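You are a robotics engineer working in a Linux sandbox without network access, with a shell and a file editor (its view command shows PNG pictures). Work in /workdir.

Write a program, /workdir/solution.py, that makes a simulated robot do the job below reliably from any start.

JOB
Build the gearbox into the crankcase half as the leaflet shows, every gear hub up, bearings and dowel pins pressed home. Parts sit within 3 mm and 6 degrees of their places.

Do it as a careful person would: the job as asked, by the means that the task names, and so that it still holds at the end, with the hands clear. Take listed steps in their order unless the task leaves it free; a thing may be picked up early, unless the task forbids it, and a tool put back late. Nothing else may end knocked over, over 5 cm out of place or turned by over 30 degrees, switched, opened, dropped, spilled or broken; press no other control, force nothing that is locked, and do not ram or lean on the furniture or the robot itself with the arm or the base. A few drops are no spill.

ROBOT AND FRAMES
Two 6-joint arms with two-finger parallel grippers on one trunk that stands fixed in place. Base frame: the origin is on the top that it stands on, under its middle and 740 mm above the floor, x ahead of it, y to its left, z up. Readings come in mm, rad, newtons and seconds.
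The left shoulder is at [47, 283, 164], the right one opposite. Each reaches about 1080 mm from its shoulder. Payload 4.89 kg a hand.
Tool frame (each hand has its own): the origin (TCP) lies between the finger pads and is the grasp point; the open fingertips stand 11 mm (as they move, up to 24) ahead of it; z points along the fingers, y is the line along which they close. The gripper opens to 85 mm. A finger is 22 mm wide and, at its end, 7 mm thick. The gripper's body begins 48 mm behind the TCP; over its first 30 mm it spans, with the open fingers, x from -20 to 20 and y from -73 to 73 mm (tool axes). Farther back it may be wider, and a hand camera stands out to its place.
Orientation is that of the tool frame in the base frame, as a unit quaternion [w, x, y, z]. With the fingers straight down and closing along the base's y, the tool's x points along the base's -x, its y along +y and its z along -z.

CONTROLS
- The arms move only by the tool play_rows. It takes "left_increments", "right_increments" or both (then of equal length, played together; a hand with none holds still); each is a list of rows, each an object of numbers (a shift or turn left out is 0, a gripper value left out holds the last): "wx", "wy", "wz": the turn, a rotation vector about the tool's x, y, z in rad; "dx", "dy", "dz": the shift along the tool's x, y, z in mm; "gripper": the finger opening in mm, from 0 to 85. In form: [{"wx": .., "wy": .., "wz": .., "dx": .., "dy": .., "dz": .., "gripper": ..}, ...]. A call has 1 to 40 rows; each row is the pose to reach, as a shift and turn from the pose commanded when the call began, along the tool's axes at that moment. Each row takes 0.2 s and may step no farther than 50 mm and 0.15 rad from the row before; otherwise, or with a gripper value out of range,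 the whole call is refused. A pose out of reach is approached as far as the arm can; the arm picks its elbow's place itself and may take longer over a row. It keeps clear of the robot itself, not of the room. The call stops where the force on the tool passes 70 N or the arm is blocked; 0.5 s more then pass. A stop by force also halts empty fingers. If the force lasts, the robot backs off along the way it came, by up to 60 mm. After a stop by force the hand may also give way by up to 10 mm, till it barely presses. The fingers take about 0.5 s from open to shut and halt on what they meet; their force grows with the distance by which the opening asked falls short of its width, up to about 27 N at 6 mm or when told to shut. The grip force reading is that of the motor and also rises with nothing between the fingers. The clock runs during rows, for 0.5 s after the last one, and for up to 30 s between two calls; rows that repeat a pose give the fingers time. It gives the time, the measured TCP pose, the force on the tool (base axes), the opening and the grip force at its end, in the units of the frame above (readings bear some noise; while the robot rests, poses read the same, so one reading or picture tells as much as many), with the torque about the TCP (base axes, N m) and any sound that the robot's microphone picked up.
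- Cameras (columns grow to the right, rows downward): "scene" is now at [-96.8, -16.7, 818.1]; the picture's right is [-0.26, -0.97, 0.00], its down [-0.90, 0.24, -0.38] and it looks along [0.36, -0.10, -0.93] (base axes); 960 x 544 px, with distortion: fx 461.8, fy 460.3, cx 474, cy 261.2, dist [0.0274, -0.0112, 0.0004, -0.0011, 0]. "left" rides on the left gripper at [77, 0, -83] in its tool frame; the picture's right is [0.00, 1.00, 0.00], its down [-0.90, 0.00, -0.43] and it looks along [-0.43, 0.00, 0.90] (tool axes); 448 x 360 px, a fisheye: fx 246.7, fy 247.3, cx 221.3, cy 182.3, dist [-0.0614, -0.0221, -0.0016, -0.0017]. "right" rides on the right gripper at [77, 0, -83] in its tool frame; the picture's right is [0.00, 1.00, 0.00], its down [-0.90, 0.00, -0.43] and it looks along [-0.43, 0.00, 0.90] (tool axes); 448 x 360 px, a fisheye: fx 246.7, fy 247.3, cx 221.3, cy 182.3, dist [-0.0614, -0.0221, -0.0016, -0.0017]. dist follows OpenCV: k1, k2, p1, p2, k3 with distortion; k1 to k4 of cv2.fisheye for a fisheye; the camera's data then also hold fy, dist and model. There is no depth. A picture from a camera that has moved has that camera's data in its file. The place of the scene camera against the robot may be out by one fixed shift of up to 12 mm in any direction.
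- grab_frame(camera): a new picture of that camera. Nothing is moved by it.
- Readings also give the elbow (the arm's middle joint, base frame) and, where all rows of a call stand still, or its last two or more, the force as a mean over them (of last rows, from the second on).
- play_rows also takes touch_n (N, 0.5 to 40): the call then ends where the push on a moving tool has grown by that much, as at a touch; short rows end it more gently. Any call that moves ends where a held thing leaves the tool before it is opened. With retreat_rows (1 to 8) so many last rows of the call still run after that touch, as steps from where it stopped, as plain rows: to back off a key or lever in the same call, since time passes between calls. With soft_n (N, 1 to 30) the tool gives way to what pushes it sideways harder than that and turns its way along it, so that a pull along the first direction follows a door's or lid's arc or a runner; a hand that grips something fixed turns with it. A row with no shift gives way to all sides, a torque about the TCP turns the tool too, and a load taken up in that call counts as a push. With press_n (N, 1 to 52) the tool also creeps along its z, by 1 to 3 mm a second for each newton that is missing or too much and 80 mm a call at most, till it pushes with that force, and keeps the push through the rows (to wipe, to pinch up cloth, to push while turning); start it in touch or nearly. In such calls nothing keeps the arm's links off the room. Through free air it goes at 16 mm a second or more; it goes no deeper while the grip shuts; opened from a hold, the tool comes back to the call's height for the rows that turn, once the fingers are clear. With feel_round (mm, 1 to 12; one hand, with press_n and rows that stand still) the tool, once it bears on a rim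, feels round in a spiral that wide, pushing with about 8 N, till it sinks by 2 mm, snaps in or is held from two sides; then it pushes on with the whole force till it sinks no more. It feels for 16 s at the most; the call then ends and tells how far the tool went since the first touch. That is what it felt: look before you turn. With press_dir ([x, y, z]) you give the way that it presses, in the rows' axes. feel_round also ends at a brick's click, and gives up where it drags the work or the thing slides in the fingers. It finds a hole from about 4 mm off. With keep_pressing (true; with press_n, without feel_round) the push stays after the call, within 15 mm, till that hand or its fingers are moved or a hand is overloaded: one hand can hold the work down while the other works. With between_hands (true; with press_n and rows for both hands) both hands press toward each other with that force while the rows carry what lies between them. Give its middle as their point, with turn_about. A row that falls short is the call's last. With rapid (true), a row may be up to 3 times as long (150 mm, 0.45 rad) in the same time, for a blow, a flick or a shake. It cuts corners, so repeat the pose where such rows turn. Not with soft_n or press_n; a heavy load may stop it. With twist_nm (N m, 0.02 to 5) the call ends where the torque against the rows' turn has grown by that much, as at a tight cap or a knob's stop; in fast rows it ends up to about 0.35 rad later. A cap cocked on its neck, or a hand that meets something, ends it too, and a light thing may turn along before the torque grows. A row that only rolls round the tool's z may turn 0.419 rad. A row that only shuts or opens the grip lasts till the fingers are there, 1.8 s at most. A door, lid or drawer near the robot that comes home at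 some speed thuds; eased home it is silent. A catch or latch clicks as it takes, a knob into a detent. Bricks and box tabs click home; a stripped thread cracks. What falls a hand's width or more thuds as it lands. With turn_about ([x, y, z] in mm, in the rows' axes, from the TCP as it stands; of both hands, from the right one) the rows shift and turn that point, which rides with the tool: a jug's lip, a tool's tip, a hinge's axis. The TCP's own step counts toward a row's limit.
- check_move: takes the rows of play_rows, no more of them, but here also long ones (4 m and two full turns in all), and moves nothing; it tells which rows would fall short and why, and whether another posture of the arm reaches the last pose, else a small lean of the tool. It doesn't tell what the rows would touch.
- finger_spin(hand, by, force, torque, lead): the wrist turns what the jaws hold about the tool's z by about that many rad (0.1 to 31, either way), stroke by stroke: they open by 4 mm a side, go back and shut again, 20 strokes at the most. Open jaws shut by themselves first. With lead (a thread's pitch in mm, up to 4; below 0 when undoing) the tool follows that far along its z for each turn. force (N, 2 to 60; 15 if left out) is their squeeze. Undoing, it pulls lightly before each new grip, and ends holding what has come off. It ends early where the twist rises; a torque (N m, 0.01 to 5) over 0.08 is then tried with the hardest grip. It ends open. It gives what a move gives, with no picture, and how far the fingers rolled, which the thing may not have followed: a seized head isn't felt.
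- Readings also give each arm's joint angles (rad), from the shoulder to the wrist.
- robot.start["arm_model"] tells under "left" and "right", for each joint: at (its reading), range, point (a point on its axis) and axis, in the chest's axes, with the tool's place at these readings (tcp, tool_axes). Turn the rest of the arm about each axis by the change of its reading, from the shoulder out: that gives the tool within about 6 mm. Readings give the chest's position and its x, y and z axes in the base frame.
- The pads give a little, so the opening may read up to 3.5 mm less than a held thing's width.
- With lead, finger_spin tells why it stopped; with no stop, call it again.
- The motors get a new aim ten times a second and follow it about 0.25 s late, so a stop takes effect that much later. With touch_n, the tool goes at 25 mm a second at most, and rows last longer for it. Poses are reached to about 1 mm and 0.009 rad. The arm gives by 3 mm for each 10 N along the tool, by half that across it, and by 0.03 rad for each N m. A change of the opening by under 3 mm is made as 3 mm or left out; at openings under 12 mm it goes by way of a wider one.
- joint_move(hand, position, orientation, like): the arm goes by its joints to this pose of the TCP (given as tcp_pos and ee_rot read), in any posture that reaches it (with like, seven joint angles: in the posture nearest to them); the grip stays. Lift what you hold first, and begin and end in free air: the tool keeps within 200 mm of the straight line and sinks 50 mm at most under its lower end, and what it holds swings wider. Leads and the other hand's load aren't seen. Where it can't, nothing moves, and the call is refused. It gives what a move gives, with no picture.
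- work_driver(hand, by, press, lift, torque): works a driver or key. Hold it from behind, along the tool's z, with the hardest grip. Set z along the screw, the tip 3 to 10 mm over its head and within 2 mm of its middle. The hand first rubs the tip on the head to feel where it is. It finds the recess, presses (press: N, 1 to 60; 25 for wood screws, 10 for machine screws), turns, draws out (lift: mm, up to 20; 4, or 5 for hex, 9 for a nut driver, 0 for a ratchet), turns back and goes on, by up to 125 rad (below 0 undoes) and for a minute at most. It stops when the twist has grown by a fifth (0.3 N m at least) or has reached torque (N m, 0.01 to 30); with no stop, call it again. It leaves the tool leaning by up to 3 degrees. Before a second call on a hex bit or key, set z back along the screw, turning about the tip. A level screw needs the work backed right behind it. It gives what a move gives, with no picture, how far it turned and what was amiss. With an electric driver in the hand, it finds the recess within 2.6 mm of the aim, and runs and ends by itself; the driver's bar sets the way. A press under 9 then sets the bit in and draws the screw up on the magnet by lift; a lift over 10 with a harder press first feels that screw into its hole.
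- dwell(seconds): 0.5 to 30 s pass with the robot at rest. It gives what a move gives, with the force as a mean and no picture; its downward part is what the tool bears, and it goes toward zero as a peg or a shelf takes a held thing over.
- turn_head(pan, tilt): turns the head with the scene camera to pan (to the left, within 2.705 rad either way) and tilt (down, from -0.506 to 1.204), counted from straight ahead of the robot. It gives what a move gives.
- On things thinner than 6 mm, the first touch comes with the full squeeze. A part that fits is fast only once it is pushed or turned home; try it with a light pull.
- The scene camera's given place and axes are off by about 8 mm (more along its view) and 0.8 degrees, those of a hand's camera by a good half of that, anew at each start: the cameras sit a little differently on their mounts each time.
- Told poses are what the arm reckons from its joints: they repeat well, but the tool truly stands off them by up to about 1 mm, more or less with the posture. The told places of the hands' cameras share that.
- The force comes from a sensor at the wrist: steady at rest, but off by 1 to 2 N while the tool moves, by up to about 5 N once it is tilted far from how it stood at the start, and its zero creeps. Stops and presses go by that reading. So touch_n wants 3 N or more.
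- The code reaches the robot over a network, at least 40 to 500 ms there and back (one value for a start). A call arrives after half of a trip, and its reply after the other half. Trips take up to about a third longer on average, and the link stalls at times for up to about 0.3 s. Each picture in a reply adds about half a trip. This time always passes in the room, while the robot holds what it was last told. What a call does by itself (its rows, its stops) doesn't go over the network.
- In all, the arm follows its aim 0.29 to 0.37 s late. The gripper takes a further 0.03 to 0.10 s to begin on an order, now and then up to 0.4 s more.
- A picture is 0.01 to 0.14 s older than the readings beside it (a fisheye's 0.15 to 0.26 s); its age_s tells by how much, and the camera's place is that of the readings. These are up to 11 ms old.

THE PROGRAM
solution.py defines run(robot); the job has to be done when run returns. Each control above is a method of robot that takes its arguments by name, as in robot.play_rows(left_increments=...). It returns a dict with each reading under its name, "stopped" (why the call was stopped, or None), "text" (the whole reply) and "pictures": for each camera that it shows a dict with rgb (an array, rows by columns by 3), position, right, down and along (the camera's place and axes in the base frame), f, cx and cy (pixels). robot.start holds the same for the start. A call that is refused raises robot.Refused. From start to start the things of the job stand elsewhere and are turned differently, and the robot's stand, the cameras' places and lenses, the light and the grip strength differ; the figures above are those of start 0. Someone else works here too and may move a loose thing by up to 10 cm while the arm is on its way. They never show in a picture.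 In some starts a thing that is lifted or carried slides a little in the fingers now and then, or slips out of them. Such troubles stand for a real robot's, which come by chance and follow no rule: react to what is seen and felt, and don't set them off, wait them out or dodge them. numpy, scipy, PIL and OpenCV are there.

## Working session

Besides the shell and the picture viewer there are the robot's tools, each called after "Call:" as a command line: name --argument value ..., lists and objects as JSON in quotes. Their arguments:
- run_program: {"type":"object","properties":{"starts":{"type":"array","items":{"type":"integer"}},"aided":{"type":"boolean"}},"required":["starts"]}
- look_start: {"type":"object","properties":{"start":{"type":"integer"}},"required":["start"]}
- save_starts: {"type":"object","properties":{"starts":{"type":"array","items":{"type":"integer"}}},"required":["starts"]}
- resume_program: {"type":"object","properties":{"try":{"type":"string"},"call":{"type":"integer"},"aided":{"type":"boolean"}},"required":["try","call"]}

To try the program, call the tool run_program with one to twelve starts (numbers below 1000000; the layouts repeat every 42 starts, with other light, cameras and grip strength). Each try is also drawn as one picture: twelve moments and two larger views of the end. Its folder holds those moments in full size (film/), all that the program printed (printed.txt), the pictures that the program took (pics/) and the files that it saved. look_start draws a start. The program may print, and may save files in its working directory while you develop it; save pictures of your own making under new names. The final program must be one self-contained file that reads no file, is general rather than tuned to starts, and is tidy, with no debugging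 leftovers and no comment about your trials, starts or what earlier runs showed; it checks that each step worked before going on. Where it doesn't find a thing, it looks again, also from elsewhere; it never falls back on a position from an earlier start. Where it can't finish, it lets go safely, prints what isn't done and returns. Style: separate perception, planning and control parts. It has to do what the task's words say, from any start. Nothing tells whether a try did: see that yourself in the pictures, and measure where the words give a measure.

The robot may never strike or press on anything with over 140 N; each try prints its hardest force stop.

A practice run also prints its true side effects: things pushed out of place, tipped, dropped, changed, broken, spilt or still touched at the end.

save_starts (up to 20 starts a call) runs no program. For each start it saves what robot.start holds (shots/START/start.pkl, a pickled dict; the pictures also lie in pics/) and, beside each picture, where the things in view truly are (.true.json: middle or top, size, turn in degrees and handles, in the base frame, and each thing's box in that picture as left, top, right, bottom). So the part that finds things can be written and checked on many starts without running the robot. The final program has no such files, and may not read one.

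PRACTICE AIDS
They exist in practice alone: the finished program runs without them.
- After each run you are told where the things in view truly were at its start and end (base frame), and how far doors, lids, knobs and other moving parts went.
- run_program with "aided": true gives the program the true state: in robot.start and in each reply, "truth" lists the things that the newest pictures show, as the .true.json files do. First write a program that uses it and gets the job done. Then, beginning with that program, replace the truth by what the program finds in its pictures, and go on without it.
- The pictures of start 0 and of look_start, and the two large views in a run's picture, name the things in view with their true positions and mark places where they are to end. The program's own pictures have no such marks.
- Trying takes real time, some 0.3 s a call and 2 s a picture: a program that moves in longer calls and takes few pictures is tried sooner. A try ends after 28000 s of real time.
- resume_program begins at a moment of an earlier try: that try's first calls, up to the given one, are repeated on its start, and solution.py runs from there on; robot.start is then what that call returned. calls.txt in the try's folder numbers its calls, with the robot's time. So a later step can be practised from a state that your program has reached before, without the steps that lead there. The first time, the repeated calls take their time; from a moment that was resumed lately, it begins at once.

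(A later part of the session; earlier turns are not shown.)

Call:
run_program --starts '[2,9,16,23,31,36]' --aided true

```text
start 2: the program ran to its end; ended at 54 s after 26 calls; force stops 0; side effects: none; picture: runs/016_start2/film.png
truly, at the start (base frame, mm): smallest black gear middle [401.0, 206.0, 9.0], turned 156.0 degrees; largest silver gear middle [472.0, -209.0, 9.0], turned -114.0 degrees; small black gear middle [247.0, 569.0, 9.0], turned -33.0 degrees; large silver gear middle [333.0, -270.0, 9.0], turned 128.0 degrees; large black gear middle [485.0, 516.0, 9.0], turned -52.0 degrees; small silver gear middle [349.0, -137.0, 9.0], turned 7.0 degrees; largest black gear middle [204.0, 417.0, 9.0], turned 132.0 degrees; smallest silver gear middle [227.0, -209.0, 9.0], turned 127.0 degrees; wide shift fork middle [181.0, -118.0, 8.0], turned 148.0 degrees; narrow shift fork middle [120.0, 192.0, 8.0], turned 138.0 degrees; shift drum middle [386.0, 93.0, 16.0], turned -89.0 degrees; small ball bearing middle [416.0, 422.0, 5.0], turned 178.0 degrees; large ball bearing middle [184.0, -6.0, 6.0], turned 33.0 degrees; dowel pin middle [332.0, 402.0, 5.0], turned -120.0 degrees; dowel pin middle [173.0, 267.0, 5.0], turned -55.0 degrees; gearbox leaflet middle [597.0, 166.0, 133.0], turned -90.0 degrees
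truly, at the end (base frame, mm): smallest black gear middle [401.0, 206.0, 9.0], turned 156.0 degrees; largest silver gear middle [472.0, -209.0, 9.0], turned -114.0 degrees; small black gear middle [247.0, 569.0, 9.0], turned -33.0 degrees; large silver gear middle [333.0, -270.0, 9.0], turned 128.0 degrees; large black gear middle [485.0, 516.0, 9.0], turned -52.0 degrees; small silver gear middle [349.0, -137.0, 9.0], turned 7.0 degrees; largest black gear middle [204.0, 417.0, 9.0], turned 132.0 degrees; smallest silver gear middle [227.0, -209.0, 9.0], turned 127.0 degrees; wide shift fork middle [181.0, -118.0, 8.0], turned 148.0 degrees; narrow shift fork middle [120.0, 192.0, 8.0], turned 138.0 degrees; shift drum middle [386.0, 93.0, 16.0], turned -89.0 degrees; small ball bearing middle [416.0, 422.0, 5.0], turned 178.0 degrees; large ball bearing middle [184.0, -6.0, 6.0], turned 33.0 degrees; dowel pin middle [332.0, 402.0, 5.0], turned -120.0 degrees; dowel pin middle [173.0, 267.0, 5.0], turned -55.0 degrees; gearbox leaflet middle [597.0, 166.0, 133.0], turned -90.0 degrees
CRASH

start 9: the program ran to its end; ended at 648 s after 393 calls; force stops 0; side effects: none; picture: runs/016_start9/film.png
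truly, at the start (base frame, mm): smallest black gear middle [516.0, 461.0, 9.0], turned 91.0 degrees; largest silver gear middle [410.0, -82.0, 9.0], turned 92.0 degrees; small black gear middle [191.0, 290.0, 9.0], turned 94.0 degrees; large silver gear middle [192.0, -8.0, 9.0], turned 92.0 degrees; large black gear middle [281.0, 326.0, 9.0], turned -12.0 degrees; small silver gear middle [424.0, 13.0, 9.0], turned 82.0 degrees; largest black gear middle [370.0, 270.0, 9.0], turned 166.0 degrees; smallest silver gear middle [143.0, 217.0, 9.0], turned 115.0 degrees; wide shift fork middle [359.0, 402.0, 8.0], turned 114.0 degrees; narrow shift fork middle [401.0, 142.0, 8.0], turned 148.0 degrees; shift drum middle [170.0, 541.0, 35.0], turned 79.0 degrees; small ball bearing middle [453.0, 254.0, 5.0], turned 93.0 degrees; large ball bearing middle [139.0, -117.0, 6.0], turned -161.0 degrees; dowel pin middle [245.0, 446.0, 5.0], turned 18.0 degrees; dowel pin middle [388.0, 516.0, 5.0], turned -78.0 degrees; gearbox leaflet middle [592.0, 150.0, 133.0], turned -90.0 degrees
truly, at the end (base frame, mm): smallest black gear middle [255.0, 184.0, 35.0], turned 120.0 degrees; largest silver gear middle [255.0, 132.0, 35.0], turned 72.0 degrees; small black gear middle [255.0, 184.0, 52.0], turned 60.0 degrees; large silver gear middle [255.0, 132.0, 52.0], turned 69.0 degrees; large black gear middle [255.0, 184.0, 69.0], turned 70.0 degrees; small silver gear middle [255.0, 132.0, 69.0], turned 60.0 degrees; largest black gear middle [255.0, 185.0, 91.0], turned -30.0 degrees; smallest silver gear middle [255.0, 132.0, 86.0], turned 60.0 degrees; wide shift fork middle [280.0, 146.0, 61.0], turned -150.0 degrees; narrow shift fork middle [281.0, 171.0, 85.0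], turned 146.0 degrees; shift drum middle [330.0, 158.0, 58.0], turned 49.0 degrees; small ball bearing middle [255.0, 184.0, 104.0], turned -43.0 degrees; large ball bearing middle [255.0, 132.0, 101.0], turned 70.0 degrees; dowel pin middle [244.0, 445.0, 5.0], turned -72.0 degrees; dowel pin middle [388.0, 516.0, 5.0], turned -78.0 degrees

start 16: the program ran to its end; ended at 787 s after 448 calls; force stops 0; side effects: none; picture: runs/016_start16/film.png
truly, at the start (base frame, mm): smallest black gear middle [310.0, 542.0, 9.0], turned -134.0 degrees; largest silver gear middle [491.0, -163.0, 9.0], turned -140.0 degrees; small black gear middle [279.0, 355.0, 9.0], turned -110.0 degrees; large silver gear middle [287.0, -91.0, 9.0], turned -133.0 degrees; large black gear middle [371.0, 284.0, 9.0], turned 8.0 degrees; small silver gear middle [154.0, -202.0, 9.0], turned 26.0 degrees; largest black gear middle [363.0, 393.0, 9.0], turned 156.0 degrees; smallest silver gear middle [160.0, 96.0, 9.0], turned -157.0 degrees; wide shift fork middle [485.0, 441.0, 8.0], turned 168.0 degrees; narrow shift fork middle [393.0, 52.0, 8.0], turned 144.0 degrees; shift drum middle [404.0, 495.0, 35.0], turned -178.0 degrees; small ball bearing middle [284.0, 432.0, 5.0], turned -12.0 degrees; large ball bearing middle [178.0, 12.0, 6.0], turned -101.0 degrees; dowel pin middle [189.0, 350.0, 5.0], turned -49.0 degrees; dowel pin middle [329.0, 465.0, 5.0], turned -93.0 degrees; gearbox leaflet middle [578.0, 145.0, 133.0], turned -91.0 degrees
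truly, at the end (base frame, mm): largest silver gear middle [255.0, 132.0, 35.0], turned 66.0 degrees; large silver gear middle [255.0, 132.0, 52.0], turned 70.0 degrees; large black gear middle [255.0, 184.0, 69.0], turned 70.0 degrees; small silver gear middle [255.0, 132.0, 69.0], turned 59.0 degrees; largest black gear middle [255.0, 185.0, 91.0], turned 2.0 degrees; smallest silver gear middle [255.0, 132.0, 86.0], turned 60.0 degrees; wide shift fork middle [280.0, 146.0, 61.0], turned -151.0 degrees; narrow shift fork middle [282.0, 171.0, 85.0], turned 146.0 degrees; shift drum middle [330.0, 158.0, 58.0], turned 0.0 degrees; small ball bearing middle [255.0, 184.0, 104.0], turned 1.0 degrees; large ball bearing middle [255.0, 132.0, 101.0], turned 76.0 degrees; dowel pin middle [189.0, 350.0, 5.0], turned -49.0 degrees; dowel pin middle [329.0, 465.0, 5.0], turned -93.0 degrees

start 23: the program ran to its end; ended at 707 s after 425 calls; force stops 0; side effects: none; picture: runs/016_start23/film.png
truly, at the start (base frame, mm): smallest black gear middle [172.0, 262.0, 9.0], turned 137.0 degrees; largest silver gear middle [421.0, -161.0, 9.0], turned 7.0 degrees; small black gear middle [479.0, 317.0, 9.0], turned -131.0 degrees; large silver gear middle [223.0, -17.0, 9.0], turned -90.0 degrees; large black gear middle [326.0, 39.0, 9.0], turned -126.0 degrees; small silver gear middle [211.0, -162.0, 9.0], turned -70.0 degrees; largest black gear middle [421.0, 405.0, 9.0], turned 1.0 degrees; smallest silver gear middle [175.0, 135.0, 9.0], turned -148.0 degrees; wide shift fork middle [482.0, 147.0, 8.0], turned -71.0 degrees; narrow shift fork middle [361.0, 542.0, 8.0], turned -30.0 degrees; shift drum middle [426.0, 225.0, 35.0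], turned 28.0 degrees; small ball bearing middle [519.0, 550.0, 5.0], turned -39.0 degrees; large ball bearing middle [403.0, 32.0, 6.0], turned 37.0 degrees; dowel pin middle [546.0, 480.0, 5.0], turned 109.0 degrees; dowel pin middle [225.0, 524.0, 5.0], turned -129.0 degrees; gearbox leaflet middle [635.0, 209.0, 133.0], turned -89.0 degrees
truly, at the end (base frame, mm): smallest black gear middle [305.0, 234.0, 35.0], turned 119.0 degrees; largest silver gear middle [305.0, 182.0, 35.0], turned 69.0 degrees; small black gear middle [305.0, 234.0, 52.0], turned 59.0 degrees; large silver gear middle [305.0, 182.0, 52.0], turned 69.0 degrees; large black gear middle [305.0, 234.0, 69.0], turned 70.0 degrees; small silver gear middle [305.0, 182.0, 69.0], turned 59.0 degrees; largest black gear middle [305.0, 234.0, 86.0], turned 0.0 degrees; smallest silver gear middle [305.0, 182.0, 86.0], turned 61.0 degrees; wide shift fork middle [330.0, 196.0, 61.0], turned -150.0 degrees; narrow shift fork middle [331.0, 219.0, 78.0], turned 151.0 degrees; shift drum middle [380.0, 208.0, 58.0], turned -170.0 degrees; small ball bearing middle [305.0, 234.0, 100.0], turned 0.0 degrees; large ball bearing middle [305.0, 182.0, 101.0], turned 69.0 degrees; dowel pin middle [546.0, 480.0, 5.0], turned 109.0 degrees; dowel pin middle [225.0, 524.0, 5.0], turned -129.0 degrees

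start 31: the program ran to its end; ended at 858 s after 452 calls; force stops 0; side effects: none; picture: runs/016_start31/film.png
truly, at the start (base frame, mm): smallest black gear middle [404.0, 141.0, 9.0], turned -22.0 degrees; largest silver gear middle [385.0, -270.0, 9.0], turned -151.0 degrees; small black gear middle [452.0, 353.0, 9.0], turned 113.0 degrees; large silver gear middle [264.0, -45.0, 9.0], turned 82.0 degrees; large black gear middle [329.0, 294.0, 9.0], turned 140.0 degrees; small silver gear middle [126.0, -153.0, 9.0], turned -138.0 degrees; largest black gear middle [355.0, 393.0, 9.0], turned 106.0 degrees; smallest silver gear middle [282.0, -158.0, 9.0], turned -53.0 degrees; wide shift fork middle [411.0, 56.0, 8.0], turned -97.0 degrees; narrow shift fork middle [404.0, -86.0, 8.0], turned 126.0 degrees; shift drum middle [224.0, 364.0, 35.0], turned -165.0 degrees; small ball bearing middle [133.0, 262.0, 5.0], turned -72.0 degrees; large ball bearing middle [222.0, -261.0, 6.0], turned 130.0 degrees; dowel pin middle [441.0, 462.0, 5.0], turned -63.0 degrees; dowel pin middle [518.0, 341.0, 5.0], turned 148.0 degrees; gearbox leaflet middle [590.0, 85.0, 133.0], turned -92.0 degrees
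truly, at the end (base frame, mm): smallest black gear middle [255.0, 134.0, 35.0], turned 106.0 degrees; largest silver gear middle [255.0, 82.0, 35.0], turned 69.0 degrees; small black gear middle [255.0, 134.0, 52.0], turned 59.0 degrees; large silver gear middle [255.0, 82.0, 52.0], turned 70.0 degrees; large black gear middle [255.0, 134.0, 69.0], turned 70.0 degrees; small silver gear middle [255.0, 82.0, 69.0], turned 59.0 degrees; largest black gear middle [255.0, 135.0, 86.0], turned 1.0 degrees; smallest silver gear middle [255.0, 82.0, 86.0], turned 58.0 degrees; wide shift fork middle [281.0, 96.0, 61.0], turned -150.0 degrees; narrow shift fork middle [281.0, 120.0, 78.0], turned 150.0 degrees; shift drum middle [330.0, 108.0, 58.0], turned 29.0 degrees; small ball bearing middle [255.0, 134.0, 100.0], turned 31.0 degrees; large ball bearing middle [255.0, 82.0, 101.0], turned 70.0 degrees; dowel pin middle [441.0, 462.0, 5.0], turned -63.0 degrees; dowel pin middle [518.0, 341.0, 5.0], turned 148.0 degrees

start 36: the program ran to its end; ended at 639 s after 365 calls; force stops 1, the hardest at 70 N; side effects: none; picture: runs/016_start36/film.png
truly, at the start (base frame, mm): smallest black gear middle [96.0, 43.0, 9.0], turned -158.0 degrees; largest silver gear middle [340.0, -363.0, 9.0], turned 79.0 degrees; small black gear middle [283.0, 361.0, 9.0], turned 111.0 degrees; large silver gear middle [224.0, -160.0, 9.0], turned 169.0 degrees; large black gear middle [322.0, 142.0, 9.0], turned -39.0 degrees; small silver gear middle [105.0, -260.0, 9.0], turned -11.0 degrees; largest black gear middle [78.0, 145.0, 9.0], turned -74.0 degrees; smallest silver gear middle [372.0, -165.0, 9.0], turned 66.0 degrees; wide shift fork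 middle [367.0, -51.0, 8.0], turned -106.0 degrees; narrow shift fork middle [233.0, 163.0, 8.0], turned -3.0 degrees; shift drum middle [119.0, -33.0, 35.0], turned 56.0 degrees; small ball bearing middle [349.0, 51.0, 5.0], turned -50.0 degrees; large ball bearing middle [330.0, -242.0, 6.0], turned 46.0 degrees; dowel pin middle [300.0, 237.0, 5.0], turned -76.0 degrees; dowel pin middle [347.0, 326.0, 5.0], turned -151.0 degrees; gearbox leaflet middle [540.0, 22.0, 133.0], turned -92.0 degrees
truly, at the end (base frame, mm): smallest black gear middle [205.0, 34.0, 35.0], turned 135.0 degrees; largest silver gear middle [205.0, -19.0, 35.0], turned 70.0 degrees; small black gear middle [205.0, 34.0, 52.0], turned 62.0 degrees; large silver gear middle [205.0, -19.0, 52.0], turned 70.0 degrees; large black gear middle [205.0, 34.0, 69.0], turned 70.0 degrees; small silver gear middle [205.0, -18.0, 69.0], turned -49.0 degrees; largest black gear middle [78.0, 145.0, 9.0], turned -74.0 degrees; smallest silver gear middle [205.0, -18.0, 86.0], turned 0.0 degrees; wide shift fork middle [230.0, -4.0, 61.0], turned -150.0 degrees; narrow shift fork middle [231.0, 20.0, 84.0], turned 150.0 degrees; shift drum middle [280.0, 8.0, 58.0], turned -119.0 degrees; small ball bearing middle [205.0, 34.0, 100.0], turned -70.0 degrees; large ball bearing middle [205.0, -18.0, 101.0], turned 70.0 degrees; dowel pin middle [300.0, 237.0, 5.0], turned -76.0 degrees; dowel pin middle [347.0, 326.0, 5.0], turned -151.0 degrees; gearbox leaflet middle [540.0, 22.0, 133.0], turned -92.0 degrees
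CRASH
```

```bash
cd /workdir; grep -v "dumped\|grasp dz" runs/016_start2/log.txt | cut -c1-170
```

```text
left the crankcase's rim is not seen well enough
right the crankcase's rim is not seen well enough
case {} 16
Traceback (most recent call last):
  File "/workdir/devrun.py", line 76, in run
    try: extra=f(r)
               ~^^^
  File "solution.py", line 7, in run
    j.do_step(step); j.dump(f'job_{i+1}.pkl')
    ~~~~~~~~~^^^^^^
  File "/workdir/sol.py", line 1356, in do_step
    move, part = next(((move, part) for part in parts for move in self.planner.moves(part, step)))
                 ~~~~^^^^^^^^^^^^^^^^^^^^^^^^^^^^^^^^^^^^^^^^^^^^^^^^^^^^^^^^^^^^^^^^^^^^^^^^^^^^^
StopIteration
```

```bash
cd /workdir && ls && wc -l src/*.py devrun.py
```

```text
__pycache__
ba.pkl
ba.py
build.py
cases.pkl
dev.py
dev2.py
devrun.py
kin0.py
lay.py
m1.py
m2.py
m3.py
m4.py
m5.py
mont.py
o1.txt
o2.txt
pics
runs
shots
sol.py
solution.py
src
start0
t1.py
t2.py
t3.py
t4.py
t5.py
t6.py
t7.py
tr.py
v
  263 src/a_base.py
  238 src/b_robot.py
  176 src/c_picture.py
  301 src/f_plan.py
  192 src/g_control.py
  198 src/h_job.py
   79 devrun.py
 1447 total
```

```bash
cd /workdir && cat src/a_base.py src/b_robot.py
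```

```text
"""Build the gearbox into the crankcase half, in the order of the leaflet.

Lengths are in mm and angles in rad, in the base frame unless noted.
The file has five parts: models, perception, planning, control and the job itself.
"""
from dataclasses import dataclass, field, replace

import cv2
import numpy as np
from scipy.optimize import least_squares
from scipy.sparse.csgraph import dijkstra
from scipy.spatial.transform import Rotation

# ======================================================================================
# Models: geometry, the parts and the crankcase
# ======================================================================================

HANDS = ("left", "right")
UP = np.array([0.0, 0.0, 1.0])
DOWN = np.diag([-1.0, 1.0, -1.0])       # fingers down, camera toward -x
DEG = np.pi / 180


class Trouble(Exception):
    """A step did not work; the text says why."""


def rot(axis, angle):
    """Rotation matrices about a coordinate axis, for any array of angles."""
    angle = np.asarray(angle, float)
    matrix = np.zeros(angle.shape + (3, 3))
    i, j = (axis + 1) % 3, (axis + 2) % 3
    matrix[..., axis, axis] = 1
    matrix[..., i, i] = matrix[..., j, j] = np.cos(angle)
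    matrix[..., j, i] = np.sin(angle)
    matrix[..., i, j] = -np.sin(angle)
    return matrix


def to_rotvec(matrix):
    return Rotation.from_matrix(matrix).as_rotvec()


def from_rotvec(vector):
    return Rotation.from_rotvec(vector).as_matrix()


def norm(vector):
    return np.linalg.norm(vector, axis=-1)


def wrap(angle, period=2 * np.pi):
    return (angle + period / 2) % period - period / 2


def heading(angle):
    """Level unit vectors at these angles."""
    angle = np.asarray(angle, float)
    return np.stack([np.cos(angle), np.sin(angle), 0 * angle], -1)


def at_height(point, z):
    return np.array([point[0], point[1], z], float)


def circle(radius, count=36):
    return radius * heading(np.arange(count) * 2 * np.pi / count)


@dataclass
class Pose:
    """A place and a turn; both may carry leading array dimensions."""
    p: np.ndarray
    R: np.ndarray

    def __matmul__(self, other):
        return Pose(self.p + (self.R @ other.p[..., None])[..., 0], self.R @ other.R)

    def __getitem__(self, index):
        return Pose(self.p[index], self.R[index])

    def inverse(self):
        back = np.swapaxes(self.R, -1, -2)
        return Pose(-(back @ self.p[..., None])[..., 0], back)

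    def apply(self, points):
        return np.asarray(points, float) @ self.R.T + self.p

    def moved(self, shift):
        return Pose(self.p + shift, self.R)

    def toward(self, other, share):
        turn = from_rotvec(share * to_rotvec(self.R.T @ other.R))
        return Pose(self.p + share * (other.p - self.p), self.R @ turn)

    @property
    def yaw(self):
        return np.arctan2(self.R[..., 1, 0], self.R[..., 0, 0])


def level_pose(x, y, yaw=0.0, z=0.0):
    return Pose(np.array([x, y, z], float), rot(2, yaw))


class Grid:
    """A level square raster: columns run along x and rows along y."""

    def __init__(self, middle, half, step, z=0.0):
        self.step, self.z = step, z
        counts = np.ceil(np.broadcast_to(half, 2) / step).astype(int)
        self.origin = np.asarray(middle, float)[:2] - counts * step
        self.shape = (2 * counts[1] + 1, 2 * counts[0] + 1)

    def points(self):
        rows, columns = np.indices(self.shape)
        return np.stack([self.origin[0] + columns * self.step, self.origin[1] + rows * self.step,
                         np.full(self.shape, self.z)], -1)

    def place(self, column, row):
        return self.origin + np.array([column, row]) * self.step

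    def draw(self, outlines):
        """The area that these polygons cover, as an image with soft edges."""
        fine = 3
        image = np.zeros((self.shape[0] * fine, self.shape[1] * fine), np.uint8)
        for outline in outlines:
            cells = (outline[:, :2] - self.origin) / self.step * fine + (fine - 1) / 2
            cv2.fillPoly(image, [np.round(cells * 16).astype(np.int32)], 255, shift=4)
        return cv2.resize(image, self.shape[::-1], interpolation=cv2.INTER_AREA).astype(np.float32) / 255


# The crankcase's frame lies on the table between the shafts, x toward the drum's socket.
THIN, THICK, RAIL, SOCKET = (0.0, 26.25), (0.0, -26.25), (46.0, 0.0), (75.6, 0.0)
DOWEL_HOLES = ((0.0, 83.2), (0.0, -91.4))
BOLT_HOLES = ((-56.6, -12.92), (-48.52, 43.68), (44.89, 60.08), (92.66, 28.5),
              (100.96, -21.19), (56.76, -57.44), (-43.51, -66.45))
RIM_CIRCLES = ((0.0, 28.5, 51.2), (0.2, -27.7, 58.5), (75.7, 0.0, 33.2))
RIM_Z, RIM_WIDTH = 48.5, 5.3
SHAFT_TOP, SHOULDER, RAIL_TOP, SOCKET_TOP = 108.5, 94.0, 94.0, 35.0
CASE_MIDDLE = (22.0, -4.0, RIM_Z)


def rim_outline(inset=0.0):
    """The rim's outer edge in the crankcase's frame: the hull of three circles."""
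    normals = circle(1.0, 72)[:, :2]
    circles = np.array(RIM_CIRCLES)
    chosen = circles[np.argmax(normals @ circles[:, :2].T + circles[:, 2], axis=1)]
    return chosen[:, :2] + normals * (chosen[:, 2:] - inset)


@dataclass(frozen=True)
class Kind:
    """A sort of part. Its frame lies at its foot, z up its axis, x toward a fork's jaws."""
    name: str
    family: str
    colour: str
    slices: tuple       # (radius, from z, to z) of the round pieces
    bore: float         # radius of the hole along the axis
    grip: float         # width between the pads
    grip_z: float       # height of the fingertips over its foot when it is taken upright
    jaws: float = 0.0   # inner radius of a fork's jaws

    @property
    def radius(self):
        return max(piece[0] for piece in self.slices)

    @property
    def height(self):
        return max(piece[2] for piece in self.slices)

    @property
    def taken_by_hub(self):
        return self.family == "gear" and self.grip_z >= self.slices[0][2]


FORK_REACH, FORK_BLADE = 53.0, 4.0


def gear(size, colour, diameter):
    hub, bore = (11.0, 7.7) if colour == "black" else (15.0, 10.2)
    # Fingertips that rest on the face keep a gear from tipping. One with no face to speak of is taken by its teeth.
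    grip, grip_z = (2 * hub, 10.0) if diameter > 2 * hub + 10 else (diameter - 2.5, 2.0)
    return Kind(f"{size} {colour} gear", "gear", colour, ((diameter / 2, 0, 10), (hub, 10, 17)), bore, grip, grip_z)


BLACK_GEARS = [gear(size, "black", diameter) for size, diameter in
               (("smallest", 27.5), ("small", 38.0), ("large", 47.0), ("largest", 55.0))]
SILVER_GEARS = [gear(size, "silver", diameter) for size, diameter in
                (("largest", 80.0), ("large", 69.5), ("small", 61.0), ("smallest", 52.5))]
WIDE_FORK = Kind("wide shift fork", "fork", "orange", ((8.7, 0, 16),), 5.3, 17.3, 5.5, 15.9)
NARROW_FORK = Kind("narrow shift fork", "fork", "yellow", ((8.7, 0, 16),), 5.3, 17.3, 5.5, 11.7)
DRUM = Kind("shift drum", "drum", "black", ((6, 0, 12), (16, 12, 64), (13.5, 64, 70)), 0.0, 32.0, 40.0)
SMALL_BEARING = Kind("small ball bearing", "bearing", "orange", ((16, 0, 10),), 6.0, 32.0, 2.5)
LARGE_BEARING = Kind("large ball bearing", "bearing", "blue", ((20, 0, 12),), 8.5, 40.0, 2.5)
DOWEL = Kind("dowel pin", "dowel", "yellow", ((5, 0, 20),), 0.0, 10.0, 13.0)
BLOCK = Kind("wooden block", "block", "wood", ((19, 0, 14),), 6.0, 34.0, 4.0)
KINDS = BLACK_GEARS + SILVER_GEARS + [WIDE_FORK, NARROW_FORK, DRUM, SMALL_BEARING, LARGE_BEARING, DOWEL, BLOCK]


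@dataclass(frozen=True)
class Step:
    """One part's place in the crankcase: heights are those of the part's foot."""
    kind: Kind
    place: tuple
    entry: float        # where it meets its shaft or hole
    seat: float         # where it is home
    toward: tuple = None  # the shaft that a fork's jaws go round

    @property
    def yaw(self):
        return np.arctan2(*np.subtract(self.toward, self.place)[::-1]) if self.toward else 0.0


def gear_pair(level):
    return [Step(gears[level], shaft, SHAFT_TOP, 26.0 + 17 * level)
            for gears, shaft in ((BLACK_GEARS, THIN), (SILVER_GEARS, THICK))]


LEAFLET = (gear_pair(0) + gear_pair(1) + [Step(WIDE_FORK, RAIL, RAIL_TOP, 53.0, THICK)]
           + gear_pair(2) + [Step(NARROW_FORK, RAIL, RAIL_TOP, 70.0, THIN)] + gear_pair(3)
           + [Step(DRUM, SOCKET, SOCKET_TOP, 24.0),
              Step(SMALL_BEARING, THIN, SHAFT_TOP, SHOULDER), Step(LARGE_BEARING, THICK, SHAFT_TOP, SHOULDER)]
           + [Step(DOWEL, hole, RIM_Z, 38.0) for hole in DOWEL_HOLES])


@dataclass(eq=False)
class Part:
    """A part as it was found."""
    kind: Kind
    pose: Pose
    score: float = 1.0

    @property
    def lying(self):
        return abs(self.pose.R[2, 2]) < 0.5

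    @property
    def yaw(self):
        """Where a fork's jaws point, or the top of a lying part."""
        return np.arctan2(self.pose.R[1, 2], self.pose.R[0, 2]) if self.lying else self.pose.yaw

    @property
    def middle(self):
        return self.pose.apply([24.0 if self.kind.jaws else 0.0, 0.0, self.kind.height / 2])

    def columns(self):
        """Upright cylinders (x, y, radius, top) that enclose it."""
        kind = self.kind
        if self.lying:
            count = int(kind.height / kind.radius) + 1
            along = np.linspace(0.6 * kind.radius, kind.height - 0.6 * kind.radius, count)
            return [(*self.pose.apply([0, 0, z])[:2], 1.2 * kind.radius, 2 * kind.radius) for z in along]
        x, y, z = self.pose.p
        found = [(x, y, radius, z + top) for radius, _, top in kind.slices]
        if kind.jaws:
            found += [(*self.pose.apply([along, 0, 0])[:2], radius, z + FORK_BLADE)
                      for along, radius in ((16, 8), (28, 8), (FORK_REACH - 2, kind.jaws + 5))]
        return found


def lying_pose(kind, middle, yaw):
    """A drum or dowel on its side, its axis pointing along yaw."""
    return Pose(at_height(middle, kind.radius) - heading(yaw) * kind.height / 2, rot(2, yaw) @ rot(1, np.pi / 2))


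# ======================================================================================
# Models: the robot and the room
# ======================================================================================

SHOULDER_AT = np.array([60.0, 420.0, 164.0])    # the left arm; the right one is its mirror image
MIRROR = np.diag([1.0, -1.0, 1.0])
UPPER_ARM, FOREARM, SIDE_OFFSET, WRIST, HAND_LENGTH = 425.0, 392.0, 134.0, 100.0, 242.0
JOINT_LOW = np.array([-2.967, -1.658, 0.035, -1.152, -2.967, -3.054])
JOINT_HIGH = np.array([2.967, 1.955, 2.862, 4.765, 2.967, 3.054])
JOINT_MARGIN = np.array([0.05, 0.05, 0.05, 0.05, 0.05, 0.12])
CAMERA_IN_TOOL = Pose(np.array([77.0, 0.0, -83.0]),
                      np.array([[0, 1, 0], [-0.9026, 0, -0.4305], [-0.4305, 0, 0.9026]]).T)
MAST = (((0, 0, 0), (0, 0, 8), 50), ((-5, 0, 100), (-165, 0, 850), 20), ((-120, 0, 830), (-120, 0, 850), 70))
MAST_PLATE = ((-110, -27, 45), (62, 27, 102))
OWN_GAP, OTHER_GAP, ROOM_GAP = 24.0, 20.0, 20.0   # kept from the same arm, the other arm, the furniture


def other(hand):
    return HANDS[1 - HANDS.index(hand)]


def fingertip(width):
    """How far the fingertips stand ahead of the TCP at this opening."""
    return np.sqrt(57.5 ** 2 - (width / 2 - 5.7) ** 2) - 33


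def posture_of(hand, pose):
    """The arm's posture for a tool pose: (swing, wrist out, wrist up, pitch, wrist turn, tool turn)."""
    p, R = (pose.p @ MIRROR, MIRROR @ pose.R @ MIRROR) if hand == "right" else (pose.p, pose.R)
    d = p - HAND_LENGTH * R[..., 2] - SHOULDER_AT
    out = np.sqrt(np.maximum(d[..., 0] ** 2 + d[..., 1] ** 2 - SIDE_OFFSET ** 2, 0.0))
    swing = wrap(-np.arctan2(d[..., 1], d[..., 0]) - np.arctan2(SIDE_OFFSET, out))
    rest = rot(2, swing) @ R @ DOWN
    pitch = np.arctan2(rest[..., 0, 2], rest[..., 2, 2])
    posture = np.stack([swing, out - WRIST * np.cos(pitch), d[..., 2] + WRIST * np.sin(pitch), pitch,
                        np.arccos(np.clip(rest[..., 1, 2], -1, 1)),
                        np.arctan2(rest[..., 1, 0], rest[..., 1, 1])], -1)
    return np.where((out > 0)[..., None], posture, [0, 0, 0, 0, 0, 0])


def joints_of(posture):
    swing, out, up, pitch, wrist, tool = np.moveaxis(posture, -1, 0)
    bend = (out ** 2 + up ** 2 - UPPER_ARM ** 2 - FOREARM ** 2) / (2 * UPPER_ARM * FOREARM)
    elbow = np.arccos(np.clip(bend, -1, 1))
    lift = np.arctan2(out, up) - np.arctan2(FOREARM * np.sin(elbow), UPPER_ARM + FOREARM * np.cos(elbow))
    return np.stack([swing, lift, elbow, lift + elbow - pitch, wrist, tool], -1)


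def in_reach(posture):
    joints = joints_of(posture)
    inside = np.all((joints > JOINT_LOW + JOINT_MARGIN) & (joints < JOINT_HIGH - JOINT_MARGIN), axis=-1)
    return inside & (joints[..., 2] > 0.3) & (np.abs(joints[..., 4] - np.pi / 2) < 1.2)


class Body:
    """An arm in one or many postures: its tool's pose and its links as capsules."""

    def __init__(self, hand, posture):
        swing, lift, elbow, _, wrist, tool = np.moveaxis(joints_of(posture), -1, 0)
        pitch, turn = posture[..., 3], rot(2, -swing)
        flip = MIRROR if hand == "right" else np.eye(3)
        side = turn[..., 1] @ flip
        along = lambda a: (np.sin(a)[..., None] * turn[..., 0] + np.cos(a)[..., None] * UP) @ flip
        upper, fore, link = along(lift), along(lift + elbow), along(pitch + np.pi / 2)
        R = flip @ turn @ rot(1, pitch) @ rot(0, wrist - np.pi / 2) @ rot(2, tool) @ DOWN @ flip
        base = SHOULDER_AT @ flip + 0 * side
        joint = base + UPPER_ARM * upper - 7 * side
        first = joint + FOREARM * fore
        second = first - 127 * side
        third = second + WRIST * link
        self.tool = Pose(third + HAND_LENGTH * R[..., 2], R)
        at = lambda *point: self.tool.p + R @ np.array(point, float)
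        self.links = [
            (base - 160 * UP, base + 20 * UP, 60), (base - 38 * side, base - 158 * side, 60),
            (base - 138 * side, base - 138 * side + 400 * upper, 50), (joint - 20 * side, joint - 140 * side, 55),
            (joint + 10 * fore, joint + 390 * fore, 38), (first + 20 * side, first - 120 * side, 40),
            (second - 10 * link, second + 110 * link, 40), (at(0, 0, -262), at(0, 0, -100), 39),
            (at(45, 0, -105), at(85, 0, -98), 18), (at(-40, 0, -100), at(-40, 0, -105), 22),
            (at(0, -58, -80), at(0, 58, -80), 18), (at(0, -58, -42), at(0, 58, -42), 16),
            (at(0, -48, 0), at(0, 48, 0), 11)]

    def balls(self, first, last=13):
        """Some of the links as rows of balls: centres and radii."""
        counts = (3, 3, 9, 3, 11, 4, 4, 6, 3, 1, 5, 5, 5)
        centres, radii = [], []
        for (start, end, radius), count in list(zip(self.links, counts))[first:last]:
            centres += [start + share * (end - start) for share in np.linspace(0, 1, count)]
            radii += [radius] * count
        return np.stack(centres, -2), np.array(radii, float)


def hand_balls(width):
    """The gripper in detail, as balls (x, y, z, radius) in the tool's frame."""
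    half, tip, balls = width / 2, fingertip(width), []
    for side in (-1, 1):
        for x in (-10, -5, 0, 5, 10):
            balls += [(x, side * (half + out), tip - back, 1) for out, back in
                      ((1, 1), (6, 1), (12, 6), (1, 12), (12, 14), (12, 24), (1, 24), (1, 36))]
        for share in np.linspace(0, 1, 4):
            y, z = (half + 20) * (1 - share) + 60 * share, (tip - 44) * (1 - share) - 66 * share
            balls += [(x, side * y, z, 10) for x in (-9, 9)]
        balls += [(x, side * (half + 14), tip - 33, 7) for x in (-7, 7)]
        balls += [(0, side * 55, -50, 19)] * bool(width > 50)
    balls += [(x, y, -58, 10) for x in (-18, 0, 18) for y in (-28, -14, 0, 14, 28)]
    balls += [(0, 0, -100, 39), (0, 0, -140, 39), (85, 0, -98, 21), (58, 0, -105, 18), (0, 0, -200, 41),
              (-44, -9, -97, 15), (-44, 9, -97, 15), (-44, 0, -112, 19)]
    return np.array(balls, float)


def part_balls(part):
    """A held part as balls; its pose is given in the tool's frame."""
    kind = part.kind
    ring = circle(kind.radius - 4, 12)
    points = np.vstack([ring + z * UP for z in np.arange(4, kind.height, 12)])
    if kind.jaws:
        points = np.vstack([points, [(x, y, 4) for x, y in ((20, 0), (35, 0), (52, 17), (52, -17))]])
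    return np.c_[part.pose.apply(points), np.full(len(points), 4.0)]


def capsule_gap(balls, capsules):
    """The least distance between balls and capsules; both may vary from posture to posture."""
    centres, radii = balls
    gap = np.inf
    for start, end, radius in capsules:
        start = np.asarray(start, float)[..., None, :]
        axis, offset = np.asarray(end, float)[..., None, :] - start, centres - start
        share = np.clip(np.sum(offset * axis, -1) / np.sum(axis * axis, -1), 0, 1)
        gap = np.minimum(gap, (norm(offset - share[..., None] * axis) - radii).min(-1) - radius)
    return gap


def box_distance(points, low, high):
    outside = np.maximum(np.subtract(low, points), np.subtract(points, high))
    return norm(np.maximum(outside, 0)) + np.minimum(outside.max(-1), 0)


def prism_distance(sideways, above):
    return np.where((sideways > 0) & (above > 0), np.hypot(sideways, above), np.maximum(sideways, above))


class Room:
    """What stands round the robot. The furniture is fixed against the crankcase."""

    FURNITURE = (((440, -2000, -900), (900, 2000, 2000)),        # wall behind the table
                 ((-2000, 775, -900), (900, 1200, 2000)),        # wall to the left
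                 ((-2000, 370, -900), (-340, 1200, 240)),        # tool cabinet
                 ((-2000, 370, -900), (-620, 1200, 520)),        # tool box on it
                 ((-70, -1500, -50), (240, -470, 35)),           # parts of the neighbouring job
                 ((-70, -1500, -50), (240, -740, 110)),
                 ((215, -1500, -50), (440, -650, 280)))          # its leaflet
    OUTLINE = Grid((20, 0), 200, 1.0)

    def __init__(self, case):
        self.case = case
        self.leaflet = case @ level_pose(215, -15)      # the middle of the leaflet's foot
        self.leaflet_half = 280.0
        self.loose = []                                 # parts on the table
        self.built = []                                 # steps that are done
        inside = (self.OUTLINE.draw([rim_outline()]) > 0.5).astype(np.uint8)
        self.rim = (cv2.distanceTransform(1 - inside, cv2.DIST_L2, 0) - cv2.distanceTransform(inside, cv2.DIST_L2, 0))

    def seat(self, step, z=None, turn=0.0):
        """The pose of a step's part over its place, its foot at height z."""
        z = step.seat if z is None else z
        turn = np.asarray(turn, float)
        place = self.case.apply(at_height(step.place, z))
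        return Pose(place + np.zeros(turn.shape + (3,)), rot(2, self.case.yaw + step.yaw + turn))

    def columns(self, skip=None):
        posts = [(THIN, 7.5, SHOULDER), (THIN, 6, SHAFT_TOP), (THICK, 10, SHOULDER), (THICK, 8.5, SHAFT_TOP),
                 (RAIL, 5, RAIL_TOP), (SOCKET, 13, SOCKET_TOP)]
        posts += [(hole, 7, RIM_Z) for hole in BOLT_HOLES] + [(hole, 9.5, RIM_Z) for hole in DOWEL_HOLES]
        found = [(*self.case.apply(at_height(place, 0))[:2], radius, top) for place, radius, top in posts]
        for part in self.loose + [Part(step.kind, self.seat(step)) for step in self.built]:
            if part is not skip:
                found += part.columns()
        return np.array(found)

    def leaflet_distance(self, points):
        x, y, z = np.moveaxis(self.leaflet.inverse().apply(points), -1, 0)
        face = np.maximum(0.45 * z - 0.89 * x, z - 270)
        return prism_distance(np.abs(y) - self.leaflet_half, face)

    def furniture_gap(self, balls):
        centres, radii = balls
        local = self.case.inverse().apply(centres)
        gaps = [box_distance(local, low, high) for low, high in self.FURNITURE]
        gaps += [self.leaflet_distance(centres), centres[..., 2], box_distance(centres, *MAST_PLATE) + 8]
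        return (np.min(gaps, axis=0) - radii).min(-1)

    def things_gap(self, centres, radii, skip=None):
        """The least distance of balls from the table and what stands on it."""
        gaps = np.minimum(centres[..., 2], self.leaflet_distance(centres) - 4)
        low = centres[..., 2] - radii < SHAFT_TOP + 40
        if low.any():
            points = centres[low]
            local = self.case.inverse().apply(points)
            cells = np.clip(np.round(local[:, :2] - self.OUTLINE.origin), 0, len(self.rim) - 1).astype(int)
            wall = self.rim[cells[:, 1], cells[:, 0]]
            near = np.min([prism_distance(np.maximum(wall, -wall - RIM_WIDTH), points[:, 2] - RIM_Z),
                           prism_distance(wall, points[:, 2] - 26),
                           box_distance(local, (-42, -110, -10), (70, 104, 16)),
                           box_distance(points, *MAST_PLATE) - 5], axis=0)
            least, most = points.min(0) - 60, points.max(0) + 60
            for x, y, radius, top in self.columns(skip):
                if least[0] < x + radius and x - radius < most[0] and least[1] < y + radius and y - radius < most[1]:
                    sideways = np.hypot(points[:, 0] - x, points[:, 1] - y) - radius
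                    near = np.minimum(near, prism_distance(sideways, points[:, 2] - top))
            gaps[low] = np.minimum(gaps[low], near)
        return (gaps - radii).min(-1)

    def hand_gap(self, tool, width, held=None, skip=None):
        """The least distance of the hand, and of what it holds, from the things on the table."""
        balls = hand_balls(width) if held is None else np.vstack([hand_balls(width), part_balls(held)])
        centres = tool.p[..., None, :] + balls[:, :3] @ np.swapaxes(tool.R, -1, -2)
        return self.things_gap(centres, balls[:, 3], skip)

    def arm_gap(self, hand, posture, idle=None):
        """The arm's room to spare from itself, the mast, the furniture and the other arm (given its posture)."""
        body = Body(hand, posture)
        far, wrists = body.balls(5), body.balls(1, 7)
        gaps = [np.where(in_reach(posture), 99.0, -999.0),
                capsule_gap(far, body.links[:3]) - OWN_GAP,
                capsule_gap(body.balls(4, 5), body.links[:2]) - OWN_GAP,
                capsule_gap(body.balls(8), body.links[4:5]) - OWN_GAP,
                capsule_gap(body.balls(1), MAST) - OWN_GAP,
                self.furniture_gap(wrists) - ROOM_GAP,
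                self.furniture_gap(body.balls(7, 10)) - 4,
                self.things_gap(*body.balls(2, 7)) - 15,
                self.arms_gap(hand, body.balls(1), idle)]
        return np.min(gaps, axis=0)

    @staticmethod
    def arms_gap(hand, balls, idle):
        links = Body(other(hand), np.array([0, 300, 300, 0, 1.5, 0.]) if idle is None else idle).links
        return capsule_gap(balls, links[:1] if idle is None else links) - OTHER_GAP
```

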